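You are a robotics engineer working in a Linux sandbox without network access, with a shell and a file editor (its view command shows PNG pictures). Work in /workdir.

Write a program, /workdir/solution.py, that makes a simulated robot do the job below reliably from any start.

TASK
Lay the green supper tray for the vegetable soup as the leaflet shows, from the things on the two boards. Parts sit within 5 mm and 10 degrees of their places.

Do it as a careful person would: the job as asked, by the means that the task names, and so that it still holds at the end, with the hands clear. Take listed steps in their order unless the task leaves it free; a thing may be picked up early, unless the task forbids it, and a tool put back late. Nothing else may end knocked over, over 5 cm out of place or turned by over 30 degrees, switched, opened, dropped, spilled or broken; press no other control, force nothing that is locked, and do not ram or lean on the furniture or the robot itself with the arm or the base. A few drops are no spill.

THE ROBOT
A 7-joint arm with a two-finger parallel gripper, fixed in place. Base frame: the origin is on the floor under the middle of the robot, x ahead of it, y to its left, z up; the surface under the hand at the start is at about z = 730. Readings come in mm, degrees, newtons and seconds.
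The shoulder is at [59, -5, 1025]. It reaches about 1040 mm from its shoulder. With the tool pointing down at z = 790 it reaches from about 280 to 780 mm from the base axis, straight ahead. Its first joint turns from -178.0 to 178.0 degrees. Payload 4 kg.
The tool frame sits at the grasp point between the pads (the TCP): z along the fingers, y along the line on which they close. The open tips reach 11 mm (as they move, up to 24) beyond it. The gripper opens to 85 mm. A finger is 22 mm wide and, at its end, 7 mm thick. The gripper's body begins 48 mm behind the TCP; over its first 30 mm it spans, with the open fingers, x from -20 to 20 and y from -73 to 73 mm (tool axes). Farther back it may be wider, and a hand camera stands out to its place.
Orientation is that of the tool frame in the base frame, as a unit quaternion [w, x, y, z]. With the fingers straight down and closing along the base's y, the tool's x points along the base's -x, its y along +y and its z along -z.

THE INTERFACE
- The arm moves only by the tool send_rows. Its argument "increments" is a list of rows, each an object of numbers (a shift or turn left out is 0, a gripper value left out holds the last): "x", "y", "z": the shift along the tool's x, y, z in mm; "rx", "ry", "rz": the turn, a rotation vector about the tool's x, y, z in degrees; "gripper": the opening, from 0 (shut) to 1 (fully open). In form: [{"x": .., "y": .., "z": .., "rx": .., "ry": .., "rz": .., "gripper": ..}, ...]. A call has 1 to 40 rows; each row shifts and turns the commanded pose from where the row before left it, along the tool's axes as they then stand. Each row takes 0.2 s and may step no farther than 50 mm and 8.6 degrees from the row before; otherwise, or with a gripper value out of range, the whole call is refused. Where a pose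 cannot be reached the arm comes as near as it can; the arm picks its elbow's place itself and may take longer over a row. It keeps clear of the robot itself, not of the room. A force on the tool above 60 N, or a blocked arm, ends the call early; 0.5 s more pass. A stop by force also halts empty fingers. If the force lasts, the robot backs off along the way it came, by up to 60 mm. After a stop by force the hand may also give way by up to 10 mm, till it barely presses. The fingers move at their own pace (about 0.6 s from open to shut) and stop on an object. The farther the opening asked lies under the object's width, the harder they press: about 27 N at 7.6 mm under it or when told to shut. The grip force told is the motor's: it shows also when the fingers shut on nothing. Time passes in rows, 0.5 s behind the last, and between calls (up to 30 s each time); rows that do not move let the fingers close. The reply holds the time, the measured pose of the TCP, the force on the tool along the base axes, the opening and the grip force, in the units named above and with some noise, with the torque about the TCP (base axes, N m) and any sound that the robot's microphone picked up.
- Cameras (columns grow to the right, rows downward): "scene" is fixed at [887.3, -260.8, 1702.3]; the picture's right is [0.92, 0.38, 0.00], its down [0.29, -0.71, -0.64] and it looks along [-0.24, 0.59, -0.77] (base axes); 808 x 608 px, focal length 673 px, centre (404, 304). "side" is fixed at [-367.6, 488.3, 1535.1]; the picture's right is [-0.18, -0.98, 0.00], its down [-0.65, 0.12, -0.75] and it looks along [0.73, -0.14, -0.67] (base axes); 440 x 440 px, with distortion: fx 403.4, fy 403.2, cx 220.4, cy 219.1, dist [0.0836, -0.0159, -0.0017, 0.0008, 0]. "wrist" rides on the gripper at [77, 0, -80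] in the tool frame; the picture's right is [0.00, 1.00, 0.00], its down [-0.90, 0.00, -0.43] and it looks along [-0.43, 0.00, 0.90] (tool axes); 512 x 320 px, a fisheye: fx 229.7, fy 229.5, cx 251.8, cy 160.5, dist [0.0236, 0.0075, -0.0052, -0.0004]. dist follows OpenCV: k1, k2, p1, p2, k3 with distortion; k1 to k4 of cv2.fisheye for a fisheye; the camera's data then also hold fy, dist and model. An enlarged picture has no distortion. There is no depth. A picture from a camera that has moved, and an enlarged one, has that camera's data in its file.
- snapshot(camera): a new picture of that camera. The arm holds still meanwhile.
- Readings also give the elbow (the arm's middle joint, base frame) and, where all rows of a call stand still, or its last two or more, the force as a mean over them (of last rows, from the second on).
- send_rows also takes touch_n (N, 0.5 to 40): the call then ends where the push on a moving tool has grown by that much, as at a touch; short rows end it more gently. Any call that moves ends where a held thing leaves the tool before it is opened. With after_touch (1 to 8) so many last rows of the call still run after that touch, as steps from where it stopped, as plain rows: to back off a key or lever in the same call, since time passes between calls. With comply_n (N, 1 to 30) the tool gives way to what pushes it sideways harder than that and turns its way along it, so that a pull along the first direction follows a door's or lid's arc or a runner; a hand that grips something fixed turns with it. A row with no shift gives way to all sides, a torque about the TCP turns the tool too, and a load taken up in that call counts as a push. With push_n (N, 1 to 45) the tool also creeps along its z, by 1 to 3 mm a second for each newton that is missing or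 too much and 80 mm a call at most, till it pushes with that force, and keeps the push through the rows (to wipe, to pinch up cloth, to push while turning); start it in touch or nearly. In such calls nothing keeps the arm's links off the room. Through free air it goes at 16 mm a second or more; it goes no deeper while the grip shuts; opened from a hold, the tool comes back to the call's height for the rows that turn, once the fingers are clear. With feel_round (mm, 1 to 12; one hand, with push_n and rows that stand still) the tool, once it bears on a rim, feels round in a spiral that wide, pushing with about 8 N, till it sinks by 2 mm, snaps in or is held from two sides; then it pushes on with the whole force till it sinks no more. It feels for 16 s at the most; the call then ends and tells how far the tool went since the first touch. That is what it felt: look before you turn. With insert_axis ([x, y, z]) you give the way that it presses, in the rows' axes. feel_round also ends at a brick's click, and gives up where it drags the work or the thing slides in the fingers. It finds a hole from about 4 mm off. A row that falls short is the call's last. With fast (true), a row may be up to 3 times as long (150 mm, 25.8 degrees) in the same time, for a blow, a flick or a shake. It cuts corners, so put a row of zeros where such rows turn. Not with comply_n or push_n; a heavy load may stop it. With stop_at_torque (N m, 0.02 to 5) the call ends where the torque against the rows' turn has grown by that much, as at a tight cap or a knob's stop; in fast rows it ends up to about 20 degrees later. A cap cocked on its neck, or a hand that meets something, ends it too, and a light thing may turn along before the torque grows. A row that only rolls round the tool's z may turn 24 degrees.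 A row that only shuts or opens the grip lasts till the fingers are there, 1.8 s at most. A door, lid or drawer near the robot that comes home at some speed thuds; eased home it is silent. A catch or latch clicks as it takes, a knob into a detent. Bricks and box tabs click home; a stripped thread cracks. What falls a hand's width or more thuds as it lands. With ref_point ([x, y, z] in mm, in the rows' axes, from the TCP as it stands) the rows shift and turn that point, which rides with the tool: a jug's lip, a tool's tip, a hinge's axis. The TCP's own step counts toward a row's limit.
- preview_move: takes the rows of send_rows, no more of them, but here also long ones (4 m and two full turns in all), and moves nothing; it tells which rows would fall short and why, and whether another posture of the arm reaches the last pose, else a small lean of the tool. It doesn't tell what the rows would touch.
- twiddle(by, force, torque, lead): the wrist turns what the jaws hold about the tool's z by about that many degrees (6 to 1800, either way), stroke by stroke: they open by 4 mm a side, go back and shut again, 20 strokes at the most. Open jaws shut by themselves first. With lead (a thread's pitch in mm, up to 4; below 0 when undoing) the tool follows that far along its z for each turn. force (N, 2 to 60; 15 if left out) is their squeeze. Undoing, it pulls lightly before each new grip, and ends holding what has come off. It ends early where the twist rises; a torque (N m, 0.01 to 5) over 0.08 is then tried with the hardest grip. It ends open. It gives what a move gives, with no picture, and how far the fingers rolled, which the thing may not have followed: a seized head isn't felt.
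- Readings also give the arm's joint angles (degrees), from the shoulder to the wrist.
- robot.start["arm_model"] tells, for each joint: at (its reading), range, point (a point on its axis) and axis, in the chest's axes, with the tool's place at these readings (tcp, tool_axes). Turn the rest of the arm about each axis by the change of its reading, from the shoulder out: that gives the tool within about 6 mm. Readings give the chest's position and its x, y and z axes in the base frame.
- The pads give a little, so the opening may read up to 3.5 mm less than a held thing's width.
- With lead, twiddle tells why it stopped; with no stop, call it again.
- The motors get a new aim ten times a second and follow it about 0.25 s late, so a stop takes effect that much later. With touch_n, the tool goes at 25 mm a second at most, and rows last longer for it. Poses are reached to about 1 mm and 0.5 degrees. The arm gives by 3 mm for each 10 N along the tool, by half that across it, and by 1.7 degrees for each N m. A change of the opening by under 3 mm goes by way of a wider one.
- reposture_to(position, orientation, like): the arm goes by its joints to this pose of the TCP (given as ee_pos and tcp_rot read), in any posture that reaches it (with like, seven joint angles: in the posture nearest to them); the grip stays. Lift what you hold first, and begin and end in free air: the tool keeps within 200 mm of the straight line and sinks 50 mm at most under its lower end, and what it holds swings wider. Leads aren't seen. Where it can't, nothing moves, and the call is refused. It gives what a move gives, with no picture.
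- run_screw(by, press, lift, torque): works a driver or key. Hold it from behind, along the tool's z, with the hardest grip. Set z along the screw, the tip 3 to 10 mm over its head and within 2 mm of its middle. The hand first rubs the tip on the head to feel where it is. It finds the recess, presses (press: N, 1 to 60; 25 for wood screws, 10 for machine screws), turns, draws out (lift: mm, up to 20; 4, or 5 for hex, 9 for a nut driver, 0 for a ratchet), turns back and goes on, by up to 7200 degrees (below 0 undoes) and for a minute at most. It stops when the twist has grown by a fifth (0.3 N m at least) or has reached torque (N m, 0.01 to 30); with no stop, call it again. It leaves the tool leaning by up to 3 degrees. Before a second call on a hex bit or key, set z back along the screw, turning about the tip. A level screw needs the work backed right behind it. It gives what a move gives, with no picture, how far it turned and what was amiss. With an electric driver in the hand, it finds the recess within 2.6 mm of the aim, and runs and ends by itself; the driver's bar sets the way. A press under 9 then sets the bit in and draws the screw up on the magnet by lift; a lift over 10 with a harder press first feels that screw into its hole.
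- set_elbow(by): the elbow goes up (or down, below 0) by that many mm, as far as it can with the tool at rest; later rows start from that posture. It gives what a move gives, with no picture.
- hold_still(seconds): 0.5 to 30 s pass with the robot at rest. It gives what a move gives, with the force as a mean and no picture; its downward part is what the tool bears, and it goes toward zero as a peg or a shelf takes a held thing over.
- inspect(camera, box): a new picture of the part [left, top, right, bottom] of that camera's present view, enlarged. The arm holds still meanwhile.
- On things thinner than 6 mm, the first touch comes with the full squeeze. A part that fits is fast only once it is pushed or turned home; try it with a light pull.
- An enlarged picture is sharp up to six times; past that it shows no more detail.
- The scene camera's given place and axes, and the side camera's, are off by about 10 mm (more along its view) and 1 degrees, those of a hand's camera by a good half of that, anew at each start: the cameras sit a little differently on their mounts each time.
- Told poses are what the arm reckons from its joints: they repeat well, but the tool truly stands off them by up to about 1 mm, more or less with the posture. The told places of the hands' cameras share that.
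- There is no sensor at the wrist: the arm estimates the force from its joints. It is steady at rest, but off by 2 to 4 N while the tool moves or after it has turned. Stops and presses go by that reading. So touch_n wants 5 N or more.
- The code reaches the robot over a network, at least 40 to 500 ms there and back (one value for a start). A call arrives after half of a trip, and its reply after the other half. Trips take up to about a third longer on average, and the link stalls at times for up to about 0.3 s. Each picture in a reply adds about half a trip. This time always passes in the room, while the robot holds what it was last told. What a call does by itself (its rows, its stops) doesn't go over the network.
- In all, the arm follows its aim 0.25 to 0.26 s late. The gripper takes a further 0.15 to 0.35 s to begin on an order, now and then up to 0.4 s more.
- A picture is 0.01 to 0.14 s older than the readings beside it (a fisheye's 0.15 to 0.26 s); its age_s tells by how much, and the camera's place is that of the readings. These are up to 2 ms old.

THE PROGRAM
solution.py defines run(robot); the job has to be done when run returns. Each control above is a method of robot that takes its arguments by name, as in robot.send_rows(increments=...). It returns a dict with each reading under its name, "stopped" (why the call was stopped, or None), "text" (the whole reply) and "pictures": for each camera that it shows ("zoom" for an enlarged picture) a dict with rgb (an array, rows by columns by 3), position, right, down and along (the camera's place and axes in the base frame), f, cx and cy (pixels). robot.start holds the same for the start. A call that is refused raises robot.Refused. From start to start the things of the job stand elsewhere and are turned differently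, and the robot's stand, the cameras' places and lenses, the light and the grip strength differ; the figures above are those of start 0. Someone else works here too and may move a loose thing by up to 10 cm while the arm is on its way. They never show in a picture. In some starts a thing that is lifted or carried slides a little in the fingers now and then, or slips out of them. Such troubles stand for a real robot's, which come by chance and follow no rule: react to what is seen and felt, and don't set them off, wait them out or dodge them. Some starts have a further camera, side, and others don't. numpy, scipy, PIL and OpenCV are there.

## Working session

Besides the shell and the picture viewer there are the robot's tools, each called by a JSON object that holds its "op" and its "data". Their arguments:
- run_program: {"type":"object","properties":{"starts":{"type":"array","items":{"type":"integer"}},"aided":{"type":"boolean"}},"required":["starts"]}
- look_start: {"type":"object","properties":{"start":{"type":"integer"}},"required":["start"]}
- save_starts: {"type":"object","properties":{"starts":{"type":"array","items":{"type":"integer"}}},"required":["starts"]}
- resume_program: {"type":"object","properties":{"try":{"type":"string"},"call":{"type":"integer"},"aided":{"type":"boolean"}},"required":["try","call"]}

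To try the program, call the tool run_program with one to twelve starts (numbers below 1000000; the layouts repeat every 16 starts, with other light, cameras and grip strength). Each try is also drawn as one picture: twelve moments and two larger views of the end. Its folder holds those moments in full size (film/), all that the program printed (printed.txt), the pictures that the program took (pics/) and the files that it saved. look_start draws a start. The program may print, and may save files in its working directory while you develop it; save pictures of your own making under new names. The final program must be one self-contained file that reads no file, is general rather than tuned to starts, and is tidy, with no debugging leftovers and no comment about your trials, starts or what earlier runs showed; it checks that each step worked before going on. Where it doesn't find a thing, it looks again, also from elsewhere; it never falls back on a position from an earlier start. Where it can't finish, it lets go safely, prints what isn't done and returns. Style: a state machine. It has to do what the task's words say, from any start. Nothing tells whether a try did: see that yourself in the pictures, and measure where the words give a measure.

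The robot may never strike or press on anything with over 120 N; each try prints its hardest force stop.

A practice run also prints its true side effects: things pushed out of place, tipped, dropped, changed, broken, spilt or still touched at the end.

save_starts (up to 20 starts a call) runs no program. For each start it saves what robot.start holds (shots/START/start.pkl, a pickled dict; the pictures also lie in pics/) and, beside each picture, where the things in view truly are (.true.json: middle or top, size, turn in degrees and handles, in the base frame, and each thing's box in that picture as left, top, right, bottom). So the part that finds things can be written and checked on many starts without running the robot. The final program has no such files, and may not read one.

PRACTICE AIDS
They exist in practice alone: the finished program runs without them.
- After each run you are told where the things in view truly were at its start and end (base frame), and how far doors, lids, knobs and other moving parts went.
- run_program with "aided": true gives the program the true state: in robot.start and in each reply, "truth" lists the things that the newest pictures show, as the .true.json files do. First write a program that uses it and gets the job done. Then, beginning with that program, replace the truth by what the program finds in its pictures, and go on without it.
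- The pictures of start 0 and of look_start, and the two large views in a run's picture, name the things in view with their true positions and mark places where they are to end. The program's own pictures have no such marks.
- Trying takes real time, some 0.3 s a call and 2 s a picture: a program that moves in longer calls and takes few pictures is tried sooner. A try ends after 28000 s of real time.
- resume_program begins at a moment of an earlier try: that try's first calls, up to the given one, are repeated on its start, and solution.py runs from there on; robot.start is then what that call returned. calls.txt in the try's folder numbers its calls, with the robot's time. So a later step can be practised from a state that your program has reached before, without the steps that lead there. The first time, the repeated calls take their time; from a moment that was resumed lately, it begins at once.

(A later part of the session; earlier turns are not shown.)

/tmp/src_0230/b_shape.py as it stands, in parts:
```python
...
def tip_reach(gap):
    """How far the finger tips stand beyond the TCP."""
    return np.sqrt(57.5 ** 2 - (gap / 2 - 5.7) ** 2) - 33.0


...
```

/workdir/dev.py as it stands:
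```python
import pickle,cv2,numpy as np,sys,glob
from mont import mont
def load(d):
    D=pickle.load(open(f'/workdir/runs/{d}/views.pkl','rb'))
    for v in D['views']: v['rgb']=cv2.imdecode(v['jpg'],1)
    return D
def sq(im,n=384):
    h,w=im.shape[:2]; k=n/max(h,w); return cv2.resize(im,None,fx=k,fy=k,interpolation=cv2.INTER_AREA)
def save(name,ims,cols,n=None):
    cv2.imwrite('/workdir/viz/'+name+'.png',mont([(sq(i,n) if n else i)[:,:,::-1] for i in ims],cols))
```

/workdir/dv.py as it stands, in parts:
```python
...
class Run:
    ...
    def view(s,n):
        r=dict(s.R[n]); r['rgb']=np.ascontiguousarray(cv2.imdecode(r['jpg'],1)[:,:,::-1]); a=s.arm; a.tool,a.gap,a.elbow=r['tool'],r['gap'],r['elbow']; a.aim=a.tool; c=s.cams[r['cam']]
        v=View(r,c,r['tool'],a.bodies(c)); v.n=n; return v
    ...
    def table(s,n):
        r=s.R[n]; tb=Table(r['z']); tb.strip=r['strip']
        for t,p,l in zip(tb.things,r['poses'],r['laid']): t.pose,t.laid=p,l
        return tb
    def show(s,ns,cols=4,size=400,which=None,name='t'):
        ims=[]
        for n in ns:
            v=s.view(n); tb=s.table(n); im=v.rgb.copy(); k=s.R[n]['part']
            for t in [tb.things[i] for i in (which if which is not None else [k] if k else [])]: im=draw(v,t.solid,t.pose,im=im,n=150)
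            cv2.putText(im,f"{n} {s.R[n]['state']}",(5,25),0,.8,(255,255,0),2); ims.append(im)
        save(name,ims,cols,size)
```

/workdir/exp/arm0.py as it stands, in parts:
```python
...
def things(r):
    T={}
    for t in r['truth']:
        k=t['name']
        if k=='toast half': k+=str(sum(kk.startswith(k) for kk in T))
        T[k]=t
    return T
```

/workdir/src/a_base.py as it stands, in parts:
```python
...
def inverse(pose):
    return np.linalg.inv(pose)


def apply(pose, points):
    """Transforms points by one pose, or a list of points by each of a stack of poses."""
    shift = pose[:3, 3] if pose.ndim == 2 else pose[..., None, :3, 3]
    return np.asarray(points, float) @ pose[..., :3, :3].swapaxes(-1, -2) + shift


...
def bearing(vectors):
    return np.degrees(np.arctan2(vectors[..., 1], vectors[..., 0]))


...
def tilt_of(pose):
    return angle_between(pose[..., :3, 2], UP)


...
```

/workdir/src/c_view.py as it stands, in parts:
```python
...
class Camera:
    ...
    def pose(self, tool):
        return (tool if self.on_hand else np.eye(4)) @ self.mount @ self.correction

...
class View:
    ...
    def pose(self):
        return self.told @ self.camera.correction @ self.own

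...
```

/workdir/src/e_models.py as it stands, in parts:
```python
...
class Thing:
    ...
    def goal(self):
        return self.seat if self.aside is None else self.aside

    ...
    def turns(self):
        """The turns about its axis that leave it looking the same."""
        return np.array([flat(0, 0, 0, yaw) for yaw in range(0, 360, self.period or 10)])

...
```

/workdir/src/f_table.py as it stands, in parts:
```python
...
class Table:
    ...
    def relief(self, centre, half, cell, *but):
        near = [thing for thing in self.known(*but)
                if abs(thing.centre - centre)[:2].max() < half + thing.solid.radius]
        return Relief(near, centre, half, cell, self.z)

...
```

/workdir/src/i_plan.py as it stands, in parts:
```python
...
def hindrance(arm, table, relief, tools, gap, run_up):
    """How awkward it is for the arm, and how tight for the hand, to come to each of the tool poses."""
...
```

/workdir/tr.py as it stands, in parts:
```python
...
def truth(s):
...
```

```bash
cd /workdir && cat src/i_plan.py src/j_job.py
```

```text
# ---------------------------------------------------------------- planning

HEADROOM, CLEARANCE, HOVER = 150.0, 26.0, 14.0
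HOPELESS = 30.0
DETOURS = grid([0, -45, 45, -90, 90], [0, -35, 35])


class Plan(typing.NamedTuple):
    """How to hold a part, and the turn about its axis with which it goes into its place."""
    grip: Grip
    turn: np.ndarray
    cost: float


def strain_cost(strain):
    return 4 * strain ** 2 + 20 * (strain - 1).clip(0)


def hindrance(arm, table, relief, tools, gap, run_up):
    """How awkward it is for the arm, and how tight for the hand, to come to each of the tool poses."""
    ways = tools[:, None] @ frame(grid([0], [0], np.linspace(-run_up, 0, 4)))
    strain = np.max([arm.strain(tools), arm.strain(raised(tools, 100)), arm.strain(raised(ways[:, 0], 50))], axis=0)
    costs = strain_cost(strain) + ((180 - tilt_of(tools) - 55).clip(0) / 10) ** 2
    easy = costs < HOPELESS
    fingers, rest = hand_points(round(gap))
    fingers, rest = apply(ways[easy], fingers), apply(ways[easy][:, ::3], rest) - 4 * UP
    costs[easy] += ((5 - relief.room(fingers).min((1, 2))).clip(0) / 2.5) ** 2
    costs[easy] += ((14 - relief.room(rest).min((1, 2))).clip(0) / 6) ** 2
    costs[easy] += (table.outskirts(rest[:, :, ::5])[1] - rest[:, :, ::5, 2]).max((1, 2)).clip(0) / 15
    return costs


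def choose_grip(arm, table, part, failed):
    """The grip that suits where a part stands, its goal and the way between, avoiding tool poses that have failed."""
    reliefs = [table.relief(pose[:3, 3], 300, 1.5, part) for pose in (part.pose, part.goal)]
    turns, best = part.turns, Plan(part.grips[0], np.eye(4), np.inf)
    for grip in part.grips:
        if grip.cost >= best.cost:
            continue
        picks, places = part.pose @ turns @ grip.pose, part.goal @ turns @ grip.hanging
        costs = grip.cost + hindrance(arm, table, reliefs[0], picks, grip.opening, grip.run_up)[:, None]
        rolls = arm.posture(picks).roll[:, None]
        costs += abs(rolls - arm.roll) / 400
        for tool in failed:
            costs += 3 * (angle_between(picks[:, :3, :3].swapaxes(1, 2), tool[:3, :3].T).max(1) < 20)[:, None]
        if costs.min() >= best.cost:
            continue
        costs = costs + hindrance(arm, table, reliefs[1], places, grip.release, grip.run_up)
        costs += abs(rolls - arm.posture(places).roll) / 90 * (0.3 + (180 - tilt_of(places)) / 30)
        if part.period:
            costs += (angle_between((part.pose @ turns)[:, None, :3, 0], (part.goal @ turns)[:, :3, 0]) - 90).clip(0) / 20
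        for i, j in zip(*np.unravel_index(costs.argsort(axis=None)[:40], costs.shape)):
            if costs[i, j] >= best.cost:
                break
            cost = costs[i, j] + strain_cost(arm.strain(raised(arm.path(picks[i], places[j], 80), 50)).max())
            if cost < best.cost:
                turned = grip._replace(pose=turns[i] @ grip.pose, hanging=turns[i] @ grip.hanging)
                best = Plan(turned, turns[j] @ inverse(turns[i]), cost)
    return best


def high_road(arm, table, goal):
    """A line of poses on which the empty hand passes over everything, ending above a goal."""
    line = arm.path(arm.aim, goal, 40)
    points = apply(line, np.concatenate(hand_points(round(arm.gap)))[::2])
    ceiling = np.maximum(table.outskirts(points)[1] + 16, table.z + HEADROOM)
    heights = line[:, 2, 3] + (ceiling - points[..., 2]).max(1).clip(0)
    line[:, 2, 3] = np.minimum(np.maximum.accumulate(heights), np.maximum.accumulate(heights[::-1])[::-1])
    return line


def low_road(arm, table, goal, load):
    """A line of poses that keeps a load low over the table and goes round tall things, ending above a goal."""
    straight = arm.path(arm.aim, goal, 20)
    body = np.r_[np.concatenate(hand_points(round(arm.gap)))[::2],
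                 apply(inverse(arm.tool) @ load.pose, load.solid.cloud[::15])]
    way = (straight[-1] - straight[0])[:3, 3]
    relief = table.relief(straight[:, :3, 3].mean(0), abs(way).max() / 2 + 400, 4, load)
    relief.widen(16)
    rows = np.arange(len(straight))
    waves = np.sin(np.pi * np.outer(rows / rows[-1], (1, 2))) * min(np.hypot(*way[:2]) / 300, 1)

    def detour(sizes):
        line = frame(np.outer(waves @ sizes, unit(np.cross(UP, way)))) @ straight
        points = apply(line, body)
        lack = np.maximum(table.outskirts(points)[1] - points[..., 2], relief.depth(points)).max(1) + CLEARANCE
        heights = ndimage.maximum_filter1d(line[:, 2, 3] + lack.clip(0), 3)
        line[:, 2, 3] = (heights - 18 * abs(rows - rows[:, None])).max(1)
        brink = (-STRIP_FRONT - apply(inverse(table.strip), line[:, :3, 3])[:, 1]).clip(0).mean()
        return line[:, 2, 3].mean() + 2 * brink + abs(sizes).sum() / 12 + 8 * strain_cost(arm.strain(line).max()), line

    return min(map(detour, DETOURS), key=lambda choice: choice[0])[1]


def route(arm, table, goal, load=None):
    """Rows for the arm that end above a goal; load is the part in the hand."""
    line = low_road(arm, table, goal, load) if load else high_road(arm, table, goal)
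    step = 30 if load else 48
    return [pose for start, end in zip([arm.aim, *line], line) for pose in line_of_poses(start, end, step)]


# ---------------------------------------------------------------- the job

TABLE_HEIGHT = 730.0
TRIES = 8
ALLOWED = np.array([4.5, 9.0])
SNUG, SLID = (0.8, 0.5, 0.8, 0.5, 0.6, 0.4), (6.0, 0.8, 6.0, 1.0, 10.0, 1.0)
NUDGES = np.array([(0, 0, 0), (0, 0, 0), (1.4, 0, 0), (-1.4, 0, 0), (0, 1.4, 0), (0, -1.4, 0)])

# Place on the strip, distance, azimuth and slant of the view, and the wrist's roll.
SURVEY_STOPS = [((0, 0), 400, 90, 10, 115), ((360, 40), 400, 0, 25, 70), ((360, 40), 400, 110, 28, 0),
                ((360, 40), 380, 200, 12, -50), ((0, 0), 260, 180, 30, -110), ((-370, 30), 380, 180, 25, -60),
                ((-370, 30), 380, 60, 20, 30)]
CHECK_STOPS = [(0, 0, None), (90, 20, 40), (200, 20, -40), (320, 20, 0)]

State = enum.Enum("State", "SURVEY CHOOSE SEARCH INSPECT APPROACH GRASP LIFT CARRY ALIGN LOWER RELEASE VERIFY "
                           "PUT_BACK LOST REVIEW GIVE_UP END")


class Job:
    """The state machine: each state is a method that does one step, checks it and names the next state."""

    def __init__(self, robot):
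        self.robot = robot
        self.arm = Arm(robot)
        self.eyes = Eyes(robot, self.arm)
        self.table = Table(TABLE_HEIGHT)
        self.tries = collections.Counter()
        self.failed_grips = collections.defaultdict(list)
        self.first_places = {}
        self.part = self.sought = self.plan = self.gripped = self.held = self.origin = None
        self.views, self.trouble = [], ""

    def run(self):
        state = State.SURVEY
        while state is not State.END:
            try:
                state = getattr(self, state.name.lower())()
            except self.robot.Refused as refusal:
                state = State.END if state is State.GIVE_UP else self.fail(f"a call was refused ({refusal})")
            if state is not State.END and self.lost_hold():
                state = State.LOST
        undone = [part.name for part in self.table.parts if not part.laid]
        print(f"Not done, as {self.trouble}: {', '.join(undone)}." if undone else "The tray is laid.")

    # ---- helpers

    def fail(self, trouble):
        self.trouble = trouble
        return State.GIVE_UP

    def seek(self, thing):
        self.sought = thing
        return State.SEARCH

    def may_try(self, *step, most=TRIES):
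        self.tries[step] += 1
        return self.tries[step] <= most

    def lost_hold(self):
        """Lets a held part's pose follow the tool; returns whether the fingers have lost it."""
        if self.held is None:
            return False
        self.part.pose = self.arm.tool @ self.held
        return self.arm.gap < 1.2 or "left the tool" in (self.arm.reading["stopped"] or "")

    def pass_over(self, goal, gap=None):
        """Goes over everything on the way until the tool is above a pose; returns whether it got there."""
        for _ in range(3):
            if self.held is None and self.table.strip is not None and self.arm.is_wound():
                self.arm.rise_to(self.table.z + 300)
                self.arm.unwind(apply(self.table.strip, (0, -50, 300)))
            poses = route(self.arm, self.table, goal, self.part if self.held is not None else None)
            self.arm.follow(poses, gap)
            if self.lost_hold() or self.arm.reading["stopped"]:
                return False
            self.arm.raise_elbow()
            if self.arm.is_at(poses[-1], within=8):
                return True
        return False

    def travel(self, goal, gap):
        """Takes the empty hand to a pose from above; returns whether it got there."""
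        if not self.pass_over(goal, gap):
            return False
        return self.arm.is_at(goal, within=8) or not self.arm.move(goal, step=25)

    def visit(self, target, distance, direction=-UP, roll=None):
        """Takes the open hand to where its camera sees a target."""
        roll = np.clip(self.arm.roll, -100, 100) if roll is None else roll
        self.travel(self.eyes.vantage(self.table, target, distance, direction, roll), FULL_GAP)

    def sweep(self, stops, radius):
        """Views from the hand at each stop, and from the fixed cameras whenever the arm leaves them a better sight."""
        views, least_blocked = [], collections.defaultdict(lambda: 0.45)
        side = -1 if self.arm.roll * stops[0][-1] < 0 else 1
        targets = {place: apply(self.table.strip, (*place, 0)) for place, *_ in stops}
        for place, distance, azimuth, slant, roll in stops:
            self.visit(targets[place], distance, self.table.slanted(azimuth, slant), side * roll)
            views += self.eyes.zoom(self.eyes.wrist, targets[place], radius)
            for camera in self.eyes.fixed:
                for spot, target in targets.items():
                    blocked = self.eyes.blocked(camera, target, radius)
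                    if blocked < least_blocked[camera, spot] - 0.15:
                        least_blocked[camera, spot] = blocked
                        views += self.eyes.zoom(camera, target, 0.9 * radius)
        return views

    def withdraw(self, gap):
        """Opens the fingers and draws them back the way they came."""
        self.held = None
        self.arm.set_gap(gap)
        self.arm.move(self.arm.aim @ frame((0, 0, -self.plan.grip.run_up)), step=10)

    def goal_tool(self, height=0.0):
        """The tool's pose that brings the held part to a height above its goal, nudged where it has missed."""
        nudge = NUDGES[self.tries["miss", self.part] % len(NUDGES)]
        return raised(self.part.goal @ self.plan.turn @ inverse(self.held) @ frame(nudge), height)

    def measure_hold(self, views):
        """Finds how the part lies in the fingers, as gripped or slid; returns whether the views show it there."""
        tool, part = self.arm.tool, self.part
        pads = tool @ frame((0, 0, tip_reach(self.plan.grip.width) - 8))
        expected = tool @ self.gripped
        best = self.table.fit(part, expected, views, SNUG, pads)
        shifts = [np.eye(4)]
        if best.merit < 1.5 * SURE:
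            downhill = -UP @ tool[:3, :3] * (1, 0, 1)
            shifts += [frame(15 * downhill), frame(turn=(0, -25, 0)), frame(turn=(0, 25, 0))]
        for shift in shifts:
            other = self.table.fit(part, pads @ shift @ inverse(pads) @ expected, views, SLID, pads)
            if other.merit > max(1.2 * best.merit, FAINT):
                best, self.gripped = other, inverse(tool) @ other.pose
        if best.merit > FAINT:
            self.held, part.pose = inverse(tool) @ best.pose, best.pose
        return best.merit > FAINT

    def sits(self, part):
        """Whether a part is in its place; one that is newly set down gets more of the tolerance with each try."""
        share = 1 if part.laid else min(0.4 + 0.15 * self.tries["release", part], 1)
        return bool((part.offset_between(part.pose, part.seat) < share * ALLOWED).all())

    def check(self, parts, least):
        """Measures the tray and parts on it from side after side till all sit well; returns a thing that is unseen."""
        table, views, missing = self.table, [], None
        for count, (azimuth, slant, roll) in enumerate(CHECK_STOPS, 1):
            self.visit(table.tray.centre, 320, table.slanted(azimuth, slant), roll)
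            views += self.eyes.look(table.tray.centre, 200)
            missing = next((thing for thing in (table.tray, *parts) if not table.track(thing, views)), None)
            if count >= least and not missing and all(map(self.sits, parts)):
                break
        table.watch(views, table.tray.centre, 170, table.tray, *parts)
        return missing

    # ---- states

    def survey(self):
        """Finds the tray, corrects the cameras on the cloth, and finds everything on the boards."""
        if not self.may_try("survey", most=4):
            return self.fail("the tray was not found")
        if self.tries["survey", ] > 1:
            outlook = (45, -45, 0)[self.tries["survey", ] - 2]
            self.arm.rise_to(self.table.z + 300)
            self.arm.unwind(400 * heading(outlook) + (self.table.z + 300) * UP)
        if not self.table.spot_tray(self.eyes.glance()):
            return State.SURVEY
        views = self.sweep(SURVEY_STOPS, 270)
        height, scatter = calibrate(views, self.table.strip[:3, 3], TABLE_HEIGHT)
        if scatter > 0.6:
            return State.SURVEY
        self.table.z = height
        return State.CHOOSE if self.table.take_stock(views) else State.SURVEY

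    def choose(self):
        """Picks the first part of the leaflet that is not in its place; whatever stands on it is set aside first."""
        for part in self.table.parts:
            if part.pose is None:
                return self.seek(part)
            self.first_places.setdefault(part, part.pose)
        for part in self.table.parts:
            part.laid = self.sits(part)
        due = next((part for part in self.table.parts if not part.laid), None)
        if not due:
            return State.REVIEW
        self.part = [due, *self.table.riders(due)][-1]
        self.part.aside = None if self.part is due else self.first_places[self.part]
        return State.INSPECT

    def search(self):
        """Looks for a thing from several sides round its last place, and then over the whole strip."""
        thing = self.sought
        if not self.may_try("search", thing, most=5):
            return self.fail(f"the {thing.name} was not found")
        areas = [(SURVEY_STOPS, self.table.strip @ flat(0, 50), (640, 280))]
        if thing.pose is not None:
            place = tuple(apply(inverse(self.table.strip), thing.centre)[:2])
            turn = 50 * self.tries["search", thing]
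            stops = [(place, 340, turn + 120 * k, 22, 70 - 70 * k) for k in range(3)]
            areas.insert(0, (stops, flat(*thing.centre[:2], self.table.z), (190, 190)))
        thing.least_merit *= 0.88
        for stops, region, half in areas:
            views = self.sweep(stops, 230)
            sighting = self.table.search(thing, views, region, half, fallen=True)
            if sighting.merit > (thing.least_merit if stops is not SURVEY_STOPS else FAINT):
                self.table.put(thing, sighting.pose)
                self.table.watch(views, thing.centre, 250, thing)
                self.sought = None
                return State.CHOOSE
        return State.SEARCH

    def inspect(self):
        """Looks at the part and its neighbours from above, and plans the grip."""
        part, table = self.part, self.table
        if not self.may_try("inspect", part):
            return self.fail(f"the {part.name} could not be put in its place")
        before = part.centre
        tool = part.pose @ choose_grip(self.arm, table, part, self.failed_grips[part]).grip.pose
        self.visit(before, 280, tool[:3, :3] @ SIGHT, self.arm.posture(tool).roll)
        self.views = self.eyes.look(before, 170)
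        if not table.track(part, self.views):
            return self.seek(part)
        table.watch(self.views, part.centre, 220, part)
        if np.linalg.norm(part.centre - before) > 40:
            return State.INSPECT
        self.plan = choose_grip(self.arm, table, part, self.failed_grips[part])
        return State.APPROACH if self.plan.cost < HOPELESS else self.seek(part)

    def approach(self):
        """Brings the open fingers before the part and makes sure from close by that it is still there."""
        part, grip = self.part, self.plan.grip
        if not self.travel(part.pose @ grip.pose @ frame((0, 0, -grip.run_up)), grip.opening):
            self.failed_grips[part].append(part.pose @ grip.pose)
            return State.INSPECT
        views = self.eyes.zoom(self.eyes.wrist, part.centre, part.solid.radius + 25)
        glimpse = self.table.fit(part, part.pose, views, SHIFTED)
        if glimpse.merit < FAINT or part.offset_between(glimpse.pose, part.pose)[0] > 6:
            return State.INSPECT
        self.table.put(part, self.table.fit_resting(part, part.pose, views + self.views, LOOSE).pose)
        return State.GRASP

    def grasp(self):
        """Goes in gently, shuts the fingers and checks that they hold the part's width."""
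        part, grip = self.part, self.plan.grip
        self.origin = part.pose @ grip.pose
        if not self.arm.settle(self.origin @ frame((0, 0, -grip.run_up)), within=0.9):
            self.arm.move(self.origin, step=5, touch_n=8)
        if self.arm.is_at(self.origin):
            self.arm.set_gap(0)
            if max(grip.width - 5, 1.5) < self.arm.gap < grip.width + 5:
                self.gripped = self.held = inverse(grip.hanging)
                return State.LIFT
        self.failed_grips[part].append(self.origin)
        self.withdraw(grip.opening)
        return State.INSPECT

    def lift(self):
        """Lifts the part a little and looks whether it hangs in the fingers as it should."""
        part, grip = self.part, self.plan.grip
        if self.arm.move(raised(self.arm.aim, part.sunk + CLEARANCE), step=8) or self.lost_hold():
            return State.PUT_BACK
        if not self.measure_hold(self.eyes.look(part.centre, part.solid.radius + 40)):
            return State.PUT_BACK
        slid = part.offset_between(self.held, inverse(grip.hanging))[0] > 10
        return State.PUT_BACK if slid and self.may_try("grip anew", part, most=2) else State.CARRY

    def carry(self):
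        """Takes the part to above its goal."""
        return State.ALIGN if self.pass_over(self.goal_tool(self.part.sunk + HOVER)) else State.PUT_BACK

    def align(self):
        """Measures the held part and what it is to stand on in the same pictures, and lines them up."""
        part, grip, table = self.part, self.plan.grip, self.table
        on_tray = part.support is table.tray
        between = (part.centre + apply(part.goal, part.solid.centre)) / 2
        views = self.eyes.look(between, (170 if on_tray else 85) + abs(part.centre - between)[2])
        if not self.may_try("align", part, most=4 * TRIES) or not self.measure_hold(views):
            return State.PUT_BACK
        if part.aside is None and table.is_gone(part.support, views, slack=3 if on_tray else 0):
            self.sought = part.support
            return State.PUT_BACK
        relief = table.relief(part.goal[:3, 3], 300, 1.5, part)
        if hindrance(self.arm, table, relief, self.goal_tool()[None], grip.release, grip.run_up)[0] > HOPELESS:
            return State.PUT_BACK
        hover = self.goal_tool(part.sunk + HOVER)
        height = max(self.arm.tool[2, 3] - hover[2, 3], 0)
        distance, angle = difference(self.arm.tool, raised(hover, height))
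        if distance > 25:
            return State.CARRY
        if height > 4:
            if not self.arm.move(raised(hover, height)) and self.arm.move(hover, step=5, touch_n=8):
                self.arm.move(raised(self.arm.aim, HOVER), step=8)
            return State.ALIGN
        return State.ALIGN if self.arm.settle(hover) or distance > 7 or angle > 6 else State.LOWER

    def lower(self):
        """Sets the part down by touch, and checks by the height that it has gone in."""
        self.arm.move(self.goal_tool(-6), step=3, touch_n=6)
        if self.arm.tool[2, 3] - self.goal_tool()[2, 3] < 6:
            return State.RELEASE
        self.arm.move(self.goal_tool(self.part.sunk + HOVER), step=8)
        self.tries["miss", self.part] += 1
        return State.ALIGN if self.tries["miss", self.part] % 4 else State.PUT_BACK

    def release(self):
        part = self.part
        self.tries["release", part] += 1
        self.tries["miss", part] = 0
        self.withdraw(self.plan.grip.release)
        part.pose = part.nearest_turn(part.pose, part.goal)
        return State.VERIFY

    def verify(self):
        """Measures the part against what it stands on, that against the tray, and looks over the other parts."""
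        part = self.part
        if part.aside is not None:
            self.visit(part.centre, 280)
            return State.CHOOSE if self.table.track(part, self.eyes.look(part.centre, 170)) else self.seek(part)
        missing = self.check([part] if part.support is self.table.tray else [part.support, part], least=1)
        return self.seek(missing) if missing else State.CHOOSE

    def put_back(self):
        """Sets the part down by touch where it was taken from."""
        over = raised(self.origin, self.part.sunk + CLEARANCE)
        if not self.arm.is_at(over, within=8):
            self.pass_over(over)
        if not self.lost_hold():
            self.arm.move(raised(self.arm.aim, self.origin[2, 3] - 6 - self.arm.aim[2, 3]), step=4, touch_n=7)
        if self.lost_hold():
            return State.LOST
        if not self.may_try("same grip", self.part, most=1):
            self.failed_grips[self.part].append(self.origin)
        self.withdraw(self.plan.grip.opening)
        return State.SEARCH if self.sought else State.INSPECT

    def lost(self):
        """Lifts the empty fingers clear of a part that has slipped out of them."""
        self.held = None
        self.arm.move(raised(self.arm.aim, 40), step=15)
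        return self.seek(self.part)

    def review(self):
        """Looks over the finished tray from several sides, with the hand clear of it."""
        missing = self.check(self.table.parts, least=3)
        if missing:
            missing.laid = False
            return self.seek(missing)
        return State.END if all(map(self.sits, self.table.parts)) else State.CHOOSE

    def give_up(self):
        """Leaves nothing in the fingers, and lifts the hand clear."""
        if self.held is not None:
            self.put_back()
        self.arm.rise_to(self.table.z + 250)
        return State.END


def run(robot):
    Job(robot).run()
```

```bash
cd /workdir && cat exp/devtail.py exp/drop.py dv.py lg.sh t1.py; cat fin.py; ls runs
```

```text
# ======== development tail
import pickle, time, os
LOG = open('log.txt', 'w')
def log(*a): print(*a, file=LOG, flush=True)
np.set_printoptions(precision=1, suppress=True, linewidth=200)
DEV = dict(truth=[], n=0, job=None)
NAMES = {'tray': 'green supper tray', 'saucer': 'yellow saucer', 'bowl': 'yellow bowl', 'spoon': 'yellow spoon', 'toast': 'toast half'}
def true_of(thing):
    c = [t for t in DEV['truth'] if t['name'] == NAMES.get(thing.name, thing.name) and 'centre' in t]
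    if not c or thing.pose is None: return ''
    t = min(c, key=lambda t: np.linalg.norm(t['centre'] - thing.centre))
    return f"TRUE err {thing.centre - t['centre']} yaw {wrap(bearing(thing.pose[:3, 0]) - t['yaw'], thing.period or .01):.1f} tilt {t['tilt']}"
_follow = Arm.follow
def follow(s, poses, gap=None, **o):
    st = _follow(s, poses, gap, **o); r = s.reading
    extra = ' / '.join(l for l in r['text'].split('\n') if ':' not in l[:32] and 'joints allow' not in l or l.startswith('sound') or l.startswith('heard'))
    log('    f', len(poses), f"t{r['time']}", 'z', round(s.tool[2, 3] - 730), 'err', s.tool[:3, 3] - poses[-1][:3, 3], rotation_of(inverse(poses[-1]) @ s.tool), 'F', r['contact_force'], 'gap', r['finger_gap'], 'j', np.round(r['joint angles'][2:]).astype(int)[[0, 2, 3, 4]], o or '', (st or '')[:70], extra[:200])
    return st
Arm.follow = follow
_unwind = Arm.unwind
def unwind(s, p):
    log('    UNWIND from', s.reading['joint angles']); _unwind(s, p); log('    to', s.reading['joint angles'], s.tool[:3, 3] - p)
Arm.unwind = unwind
def picture(s, camera, box):
    r = s.robot.inspect(camera=camera.name, box=box); p = r['pictures']['zoom']
    if 'truth' in r: DEV['truth'] = [t for t in DEV['truth'] if t['name'] not in {u['name'] for u in r['truth']}] + list(r['truth'])
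    v = View(p, camera, s.arm.tool, s.arm.bodies(camera)); v.n = DEV['n']; DEV['n'] += 1; j = DEV['job']
    d = {k: p[k] for k in p if k != 'rgb'}
    d.update(jpg=cv2.imencode('.jpg', p['rgb'][:, :, ::-1], [1, 95, cv2.IMWRITE_JPEG_SAMPLING_FACTOR, cv2.IMWRITE_JPEG_SAMPLING_FACTOR_444])[1], cam=camera.name, tool=s.arm.tool, gap=s.arm.gap, elbow=s.arm.elbow, truth=r.get('truth'), state=DEV['state'],
             poses=[t.pose for t in j.table.things], laid=[t.laid for t in j.table.things], z=j.table.z, strip=j.table.strip, corr=camera.correction, white=camera.white, mount=camera.mount, held=j.held, part=j.table.things.index(j.part) if j.part else None)
    with open('views.pkl', 'ab') as f: pickle.dump(d, f)
    log('    pic', v.n, camera.name)
    return v
Eyes.picture = picture
_fit = Table.fit
def tfit(s, thing, guess, views, spread, pivot=None):
    r = _fit(s, thing, guess, views, spread, pivot)
    if DEV['state'] not in ('survey',) and not DEV.get('quiet'):
        log('      fit', thing.name, spread[0], len(views), f'sup {r.support:.2f} fill {r.fill:.2f} seen {r.seen:.1f}', 'moved', apply(r.pose, thing.solid.centre) - apply(guess, thing.solid.centre), rotation_of(r.pose @ inverse(guess)))
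    return r
Table.fit = tfit
_search = Table.search
def tsearch(s, thing, *a, **k):
    DEV['quiet'] = True; r = _search(s, thing, *a, **k); DEV['quiet'] = False
    log('      search', thing.name, f'sup {r.support:.2f} fill {r.fill:.2f} seen {r.seen:.1f}', apply(inverse(s.strip), apply(r.pose, thing.solid.centre)), 'tilt', round(tilt_of(r.pose)))
    return r
Table.search = tsearch
def wrap_state(name):
    f = getattr(Job, name)
    def g(s):
        DEV.update(job=s, state=name); t0 = time.process_time(); log(name.upper(), s.part.name if s.part else '', f"t{s.arm.reading['time']}")
        r = f(s); p = s.part; note = ''
        if name == 'inspect' and r is State.APPROACH:
            A = p.pose @ s.plan.grip.pose; note = f'cost {s.plan.cost:.1f} lean {180 - tilt_of(A):.0f} strain {s.arm.strain(A):.1f} at {apply(inverse(s.table.strip), p.pose[:3, 3])} tilt {tilt_of(p.pose):.0f} grip {apply(s.plan.grip.pose, (0, 0, tip_reach(s.plan.grip.width)))}'
        if name in ('align', 'lift') and s.held is not None:
            h = p.nearest_turn(s.held, inverse(s.plan.grip.hanging)); g = inverse(s.plan.grip.hanging)
            note = f'hold change {apply(h, p.solid.centre) - apply(g, p.solid.centre)} {rotation_of(h @ inverse(g))} support {true_of(p.support) if name == "align" else ""}'
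        if name == 'verify': note = f'offset {np.array(p.offset_between(p.pose, p.goal))} {(inverse(p.goal) @ p.pose)[:3, 3]}'
        if name == 'review': note = ' '.join(str(np.array(q.offset_between(q.pose, q.goal))) for q in s.table.parts)
        if name == 'survey': note = f'z {s.table.z:.1f} ' + ''.join(f'\n   {q.name} {true_of(q)}' for q in s.table.things if true_of(q))
        log('  =>', name, r.name, f'cpu {time.process_time() - t0:.1f}', note, true_of(p) if p and name in ('inspect', 'approach', 'align', 'verify', 'lift') else '')
        DEV.setdefault('trace', []).append(name)
        return r
    setattr(Job, name, g)
for _s in State:
    if _s is not State.END: wrap_state(_s.name.lower())
def run(robot):
    t0 = time.time(); pickle.dump(robot.start, open('start.pkl', 'wb')); job = Job(robot); job.run()
    print('real', round(time.time() - t0), {k: v for k, v in collections.Counter(DEV['trace']).items() if k in ('survey', 'search', 'inspect', 'grasp', 'put_back', 'lost', 'release', 'review')})

# ======== forced drops, to practise the recoveries
DROPS = {0: .3, 1: .3, 2: .5, 3: .3, 4: .6, 5: .3, 6: .3, 7: .3, 10: .3, 11: .3}
_carry = Job.carry
def carry(s):
    k = s.table.things.index(s.part) - 3
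    if k not in DROPS: return _carry(s)
    share = DROPS.pop(k); poses = route(s.arm, s.table, s.goal_tool(s.part.sunk + HOVER), s.part)
    s.arm.follow(poses[:max(int(share * len(poses)), 1)]); s.lost_hold()
    log('DROP', s.part.name, apply(inverse(s.table.strip), s.part.pose[:3, 3]))
    s.arm.set_gap(s.plan.grip.opening + 6); s.arm.move(s.arm.aim @ frame((0, 0, -70))); s.arm.set_gap(0)
    return State.LOST
Job.carry = carry
_give_up = Job.give_up
def give_up(s):
    _give_up(s); p = s.sought or s.part; print('gave up', s.trouble); log('SKIP', s.trouble)
    if p not in s.table.parts or s.tries['skip',] > 3: return State.END
    s.tries['skip',] += 1; s.sought = None
    for q in [p] + [q for q in s.table.parts if q.support is p]: s.table.parts.remove(q)
    s.table.parts0 = getattr(s.table, 'parts0', None)
    return State.CHOOSE
Job.give_up = give_up
from off import *
np.set_printoptions(precision=1,suppress=True,linewidth=200)
class Run:
    def __init__(s,d):
        s.d=glob.glob(f'/workdir/runs/{d}')[0]; s.R=[]
        with open(s.d+'/views.pkl','rb') as f:
            while True:
                try: s.R.append(pickle.load(f))
                except EOFError: break
        s.start=pickle.load(open(s.d+'/start.pkl','rb')); s.arm=Arm(FakeRobot(s.start)); s.cams={n:Camera(n,p,s.arm.tool) for n,p in s.start['pictures'].items()}
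        for r in s.R: s.cams[r['cam']].correction=r['corr']; s.cams[r['cam']].white=r['white']
    def view(s,n):
        r=dict(s.R[n]); r['rgb']=np.ascontiguousarray(cv2.imdecode(r['jpg'],1)[:,:,::-1]); a=s.arm; a.tool,a.gap,a.elbow=r['tool'],r['gap'],r['elbow']; a.aim=a.tool; c=s.cams[r['cam']]
        v=View(r,c,r['tool'],a.bodies(c)); v.n=n; return v
    def views(s,*n): return [s.view(k) for k in n]
    def table(s,n):
        r=s.R[n]; tb=Table(r['z']); tb.strip=r['strip']
        for t,p,l in zip(tb.things,r['poses'],r['laid']): t.pose,t.laid=p,l
        return tb
    def show(s,ns,cols=4,size=400,which=None,name='t'):
        ims=[]
        for n in ns:
            v=s.view(n); tb=s.table(n); im=v.rgb.copy(); k=s.R[n]['part']
            for t in [tb.things[i] for i in (which if which is not None else [k] if k else [])]: im=draw(v,t.solid,t.pose,im=im,n=150)
            cv2.putText(im,f"{n} {s.R[n]['state']}",(5,25),0,.8,(255,255,0),2); ims.append(im)
        save(name,ims,cols,size)
#!/bin/bash
# short account of a run: unusual transitions only
for d in "$@"; do for e in /workdir/runs/$d; do echo "== $(basename $e)"; tail -3 $e/printed.txt | cut -c1-220
awk '/^[A-Z_]+ /{cur=$0} /=> /{k=$2" "$3; if(k=="align ALIGN") n++; else if($2!="align") n=0; if(k=="release VERIFY") {if(cur2==substr(cur,9,9)&&cur!~/toast t/) print NR": AGAIN "cur; cur2=substr(cur,9,9)}
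if(k!="choose INSPECT"&&k!="inspect APPROACH"&&k!="approach GRASP"&&k!="grasp LIFT"&&k!="lift CARRY"&&k!="carry ALIGN"&&k!="align LOWER"&&k!="lower RELEASE"&&k!="release VERIFY"&&k!="survey CHOOSE"&&k!="choose REVIEW"&&k!="search CHOOSE"&&k!="verify CHOOSE"&&!(k=="align ALIGN"&&n<2)) print NR": "cur" "substr($0,3,170)} /stopped/&&(!/changed by as much/||cur!~/LOWER|PUT_BACK/){print NR": "cur" STOP "substr($0,index($0,"stopped"),60)} /out of reach|thud|sound|UNWIND/{print NR": "cur" "substr($0,length($0)-100)}' $e/log.txt; done; done
from dv import *
r=Run('015_start40')
n=[i for i,x in enumerate(r.R) if x['state']=='align' and x['part']==14][0]
tb=r.table(n); p=tb.things[14]; arm=r.arm; r.view(n)
rel=tb.relief(p.goal[:3,3],300,1.5,p)
for g in p.grips:
    T=p.goal@g.hanging
    for dz in (0,-1.7):
        t=raised(T,dz); ways=t[None,None]@frame(grid([0],[0],np.linspace(-g.run_up,0,4)))
        f,rest=hand_points(round(g.release)); f=apply(ways,f); rest=apply(ways[:,::3],rest)-4*UP
        print(apply(g.pose,(0,0,tip_reach(14))).round(0),round(180-tilt_of(T)),dz,'fingers',rel.room(f).min().round(1),'rest',rel.room(rest).min().round(1),'cost',hindrance(arm,tb,rel,t[None],g.release,g.run_up).round(1),end=' | ')
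    print()
from dv import *
PL={'cruet block':(0,67),'salt pot':(-24,67),'pepper pot':(24,67),'olive oil cruet':(-73,67),'almond oil cruet':(73,67),'yellow saucer':(-83,-31),'yellow bowl':(-83,-31),'toast rack':(98,-31),'yellow spoon':(13.3,-38)}
for d in sys.argv[1:]:
    r=Run(d); T={}
    for R in r.R[-4:]:
        g=collections.defaultdict(list)
        for t in R['truth'] or []: g[t['name']].append(t)
        T.update({k:v for k,v in g.items() if len(v)>=len(T.get(k,[]))})
    t=T['green supper tray'][0]; F=flat(*t['centre'][:2],730,t['yaw']); F=r.table(-1).tray.nearest_turn(F,r.R[-1]['strip'])
    print(d,' '.join(f"{k.split()[-1][:3] if 'yel' in k else k[:3]}{apply(inverse(F),T[k][0]['centre'])[:2]-PL[k]}" for k in PL if k in T),[apply(inverse(F),u['centre'])[:2]-(98,-31) for u in T['toast half']])
002_start0
003_start1
003_start3
004_start9
005_start0
006_start1
006_start4
007_start4
008_start0
009_start16
009_start17
010_start18
010_start19
010_start20
010_start21
010_start22
010_start23
010_start24
010_start25
010_start26
010_start27
010_start28
010_start29
011_start30
011_start31
012_start4
013_start0
013_start14
013_start7
013_start9
014_start0
014_start7
015_start33
015_start34
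015_start35
015_start37
015_start38
015_start40
016_start41
```

```bash
cd /workdir && cat off.py | head -60; cat > t2.py <<'EOF'
from dv import *
r=Run('016_start41')
r.show([84,85,86],3,500,which=[5])
tb=r.table(87); p=tb.things[5]; r.view(84); arm=r.arm
print(p.name, apply(inverse(tb.strip),p.centre), tilt_of(p.pose), bearing(p.pose[:3,2]), p.centre, 'goal', p.goal[:3,3], 'strip', tb.strip[:3,3], bearing(tb.strip[:3,0]))
rels=[tb.relief(q[:3,3],300,1.5,p) for q in (p.pose,p.goal)]
for g in p.grips:
    picks,places=p.pose@p.turns@g.pose,p.goal@p.turns@g.hanging
    a=hindrance(arm,tb,rels[0],picks,g.opening,g.run_up); b=hindrance(arm,tb,rels[1],places,g.release,g.run_up)
    print(apply(g.pose,(0,0,tip_reach(31))).round(0),round(180-tilt_of(g.pose)),'pick',a.min().round(1),'lean',round(180-tilt_of(picks[a.argmin()])),'place',b.min().round(1))
EOF
python3 t2.py
```

```text
# offline access to survey datasets
from dev import *
import os,time,types,tr as TR
for f in sorted(glob.glob('/workdir/src/[a-i]_*.py')):
    if '0.py' not in f: exec(compile(open(f).read(),f,'exec'))
class FakeRobot:
    def __init__(s,start): s.start=start
def survey(s,recal=False):
    d=os.path.basename(glob.glob(f'/workdir/runs/0[01]?_start{s}')[0]); D=load(d); arm=Arm(FakeRobot(D['start']))
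    cams={n:Camera(n,p,arm.tool) for n,p in D['start']['pictures'].items()}; V=[]
    for v in D['views']:
        arm.tool,arm.gap,arm.elbow=v['tool'],v['gap'],v['elbow']; c=cams[v['cam']]; V.append(View(v,c,v['tool'],arm.bodies(c)))
    T=TR.truth(s%16); f=f'/workdir/runs/{d}/cal.pkl'
    if recal or not os.path.exists(f):
        t=time.time(); z,sc=calibrate(V,np.array(T['green supper tray']['centre']),730.)
        print(s,len(V),'z',round(z,2),'scatter',round(sc,2),'wrist',np.round(np.r_[cams['wrist'].correction[:3,3],rotation_of(cams['wrist'].correction)],1),round(time.time()-t,1),flush=True)
        pickle.dump(dict(z=z,cams={k:c.correction for k,c in cams.items()},own=[v.own for v in V]),open(f,'wb'))
    C=pickle.load(open(f,'rb'))
    for k in cams: cams[k].correction=C['cams'][k]
    for v,o in zip(V,C['own']): v.own=o
    for c in cams.values(): c.white=cloth_white([v.rgb for v in V if v.camera is c])
    return V,T,C['z'],arm
def draw(v,solid,pose,bodies=(),im=None,col=(0,255,255),n=400):
    im=v.rgb.copy() if im is None else im
    for p in v.project(contour(solid,pose,v,list(bodies),n)[0]): cv2.circle(im,(int(round(p[0]*4)),int(round(p[1]*4))),3,col,-1,cv2.LINE_AA,2)
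    return im
def crop(v,im,c,r,n=300):
    p=v.project(c); k=v.scale_at(c)*r; M=np.array([[n/2/k,0,n/2-p[0]*n/2/k],[0,n/2/k,n/2-p[1]*n/2/k]]); return cv2.warpAffine(im,M,(n,n))
if __name__=='__main__':
    for s in range(16,32): survey(s,True)
pepper pot [247.4 128.4  13.5] 90.84628855240504 53.009676664761606 [732.1 205.8 743.4] goal [530.9 310.8 739.7] strip [465.1 285.8 730. ] -44.100239575898385
[-8.  0. 29.] 45 pick 131.2 lean 70 place 0.0
[-5.  0. 27.] 30 pick 226.0 lean 76 place 0.0
[-3.  0. 26.] 15 pick 322.1 lean 83 place 0.0
[ 0.  0. 26.] 0 pick 408.4 lean 91 place 0.0
[ 3.  0. 26.] 15 pick 322.1 lean 83 place 0.0
[ 5.  0. 27.] 30 pick 226.0 lean 76 place 0.0
[ 8.  0. 29.] 45 pick 131.2 lean 70 place 0.6
[ 8. -0. 29.] 45 pick 131.2 lean 70 place 0.0
[ 5. -0. 27.] 30 pick 226.0 lean 76 place 0.0
[ 3. -0. 26.] 15 pick 322.1 lean 83 place 0.0
[ 0.  0. 26.] 0 pick 408.4 lean 91 place 0.0
[-3.  0. 26.] 15 pick 322.1 lean 83 place 0.0
[-5.  0. 27.] 30 pick 226.0 lean 76 place 0.0
[-8.  0. 29.] 45 pick 131.2 lean 70 place 0.6
[-8.  0. 36.] 45 pick 138.4 lean 70 place 0.0
[-5.  0. 34.] 30 pick 234.8 lean 76 place 0.0
[-3.  0. 33.] 15 pick 332.1 lean 83 place 0.0
[ 0.  0. 33.] 0 pick 419.1 lean 91 place 0.0
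[ 3.  0. 33.] 15 pick 332.1 lean 83 place 0.0
[ 5.  0. 34.] 30 pick 234.8 lean 76 place 0.0
[ 8.  0. 36.] 45 pick 138.4 lean 70 place 0.6
[ 8. -0. 36.] 45 pick 138.4 lean 70 place 0.0
[ 5. -0. 34.] 30 pick 234.8 lean 76 place 0.0
[ 3. -0. 33.] 15 pick 332.1 lean 83 place 0.0
[ 0.  0. 33.] 0 pick 419.1 lean 91 place 0.0
[-3.  0. 33.] 15 pick 332.1 lean 83 place 0.0
[-5.  0. 34.] 30 pick 234.8 lean 76 place 0.0
[-8.  0. 36.] 45 pick 138.4 lean 70 place 0.6
[-4.  0. 37.] 60 pick 51.4 lean 65 place 0.3
[-4.  0. 36.] 45 pick 134.8 lean 70 place 0.0
[-2.  0. 36.] 30 pick 230.7 lean 76 place 0.0
[-1.  0. 35.] 15 pick 327.6 lean 83 place 0.0
[ 0.  0. 35.] 0 pick 414.5 lean 91 place 0.0
[ 1.  0. 35.] 15 pick 327.6 lean 83 place 0.0
[ 2.  0. 36.] 30 pick 230.7 lean 76 place 0.0
[ 4.  0. 36.] 45 pick 134.8 lean 70 place 0.6
[ 4.  0. 37.] 60 pick 51.4 lean 65 place 1.5
[ 4. -0. 37.] 60 pick 51.4 lean 65 place 0.3
[ 4. -0. 36.] 45 pick 134.8 lean 70 place 0.0
[ 2. -0. 36.] 30 pick 230.7 lean 76 place 0.0
[ 1. -0. 35.] 15 pick 327.6 lean 83 place 0.0
[ 0.  0. 35.] 0 pick 414.5 lean 91 place 0.0
[-1.  0. 35.] 15 pick 327.6 lean 83 place 0.0
[-2.  0. 36.] 30 pick 230.7 lean 76 place 0.0
[-4.  0. 36.] 45 pick 134.8 lean 70 place 0.6
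[-4.  0. 37.] 60 pick 51.4 lean 65 place 1.5
```

View /workdir/viz/t.png

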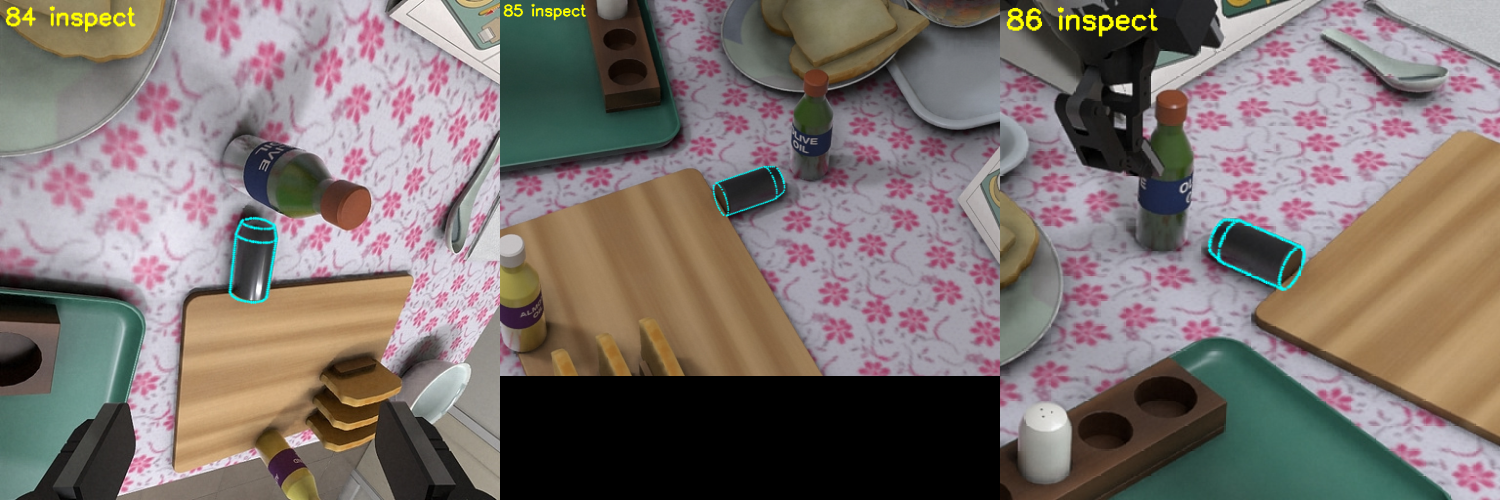

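```bash
cd /workdir && grep -ho "inspect APPROACH cpu [0-9.]* cost [0-9.]* lean [0-9]*" runs/01[456]*/log.txt | awk '{print $6, $8, $4}' | sort -n | awk '{a[NR]=$0} END{for(i=1;i<=NR;i+=8) print a[i]; for(i=NR-12;i<=NR;i++) print a[i]}'; cat sub.py; cat build.sh; python3 - <<'EOF'
import tr,numpy as np
for s in range(16):
    T=tr.truth(s)
    if s==0: print(T.keys()); print({k:v for k,v in T.items() if 'toast' in k or 'board' in k})
EOF
```

```text
0.0 0 0.8
0.0 0 0.9
0.0 0 1.6
0.0 10 0.9
0.2 0 0.7
0.3 0 0.7
0.5 0 0.9
0.7 15 0.8
1.1 15 0.8
1.3 15 0.9
1.7 45 0.9
2.0 0 1.1
2.5 15 1.1
2.9 15 1.1
3.2 30 0.8
4.9 0 1.1
8.4 0 0.7
4.9 0 1.1
4.9 46 1.0
4.9 46 1.0
5.7 0 0.8
6.8 46 1.3
6.9 0 0.8
7.6 0 0.8
7.7 0 0.8
8.4 0 0.7
8.4 0 0.7
9.6 49 1.9
10.3 0 0.8
13.0 0 0.7
def sub(f,a,b):
    f='/workdir/src/'+f; s=open(f).read(); assert a in s,(f,a); open(f,'w').write(s.replace(a,b,1))
#!/bin/bash
cd /workdir; cat "$@" > solution.py; python3 -m py_compile solution.py && wc -l solution.py
dict_keys(['green supper tray', 'cruet block', 'olive oil cruet', 'salt pot', 'pepper pot', 'almond oil cruet', 'yellow saucer', 'yellow bowl', 'toast rack', 'toast half0', 'toast half1', 'toast half2', 'yellow spoon', 'beech board0'])
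{'toast rack': {'name': 'toast rack', 'centre': [211.0, 513.0, 754.0], 'size': [54.0, 90.0, 31.0], 'yaw': 42.0, 'tilt': 0, 'foot_top_z': [739.0, 770.0], 'box': [215, 205, 251, 247]}, 'toast half0': {'name': 'toast half', 'centre': [675.0, 42.0, 768.0], 'size': [96.0, 11.0, 58.0], 'yaw': -45.0, 'tilt': 0, 'foot_top_z': [739.0, 797.0], 'box': [320, 485, 350, 556]}, 'toast half1': {'name': 'toast half', 'centre': [701.0, 67.0, 768.0], 'size': [96.0, 11.0, 58.0], 'yaw': -45.0, 'tilt': 0, 'foot_top_z': [739.0, 797.0], 'box': [344, 476, 373, 547]}, 'toast half2': {'name': 'toast half', 'centre': [726.0, 93.0, 768.0], 'size': [96.0, 11.0, 58.0], 'yaw': -45.0, 'tilt': 0, 'foot_top_z': [739.0, 797.0], 'box': [367, 468, 397, 537]}, 'beech board0': {'name': 'beech board', 'centre': [680.0, 157.0, 742.0], 'size': [280.0, 215.0, 25.0], 'yaw': -45.0, 'tilt': 0, 'foot_top_z': [730.0, 755.0], 'box': [282, 374, 469, 572]}}
```

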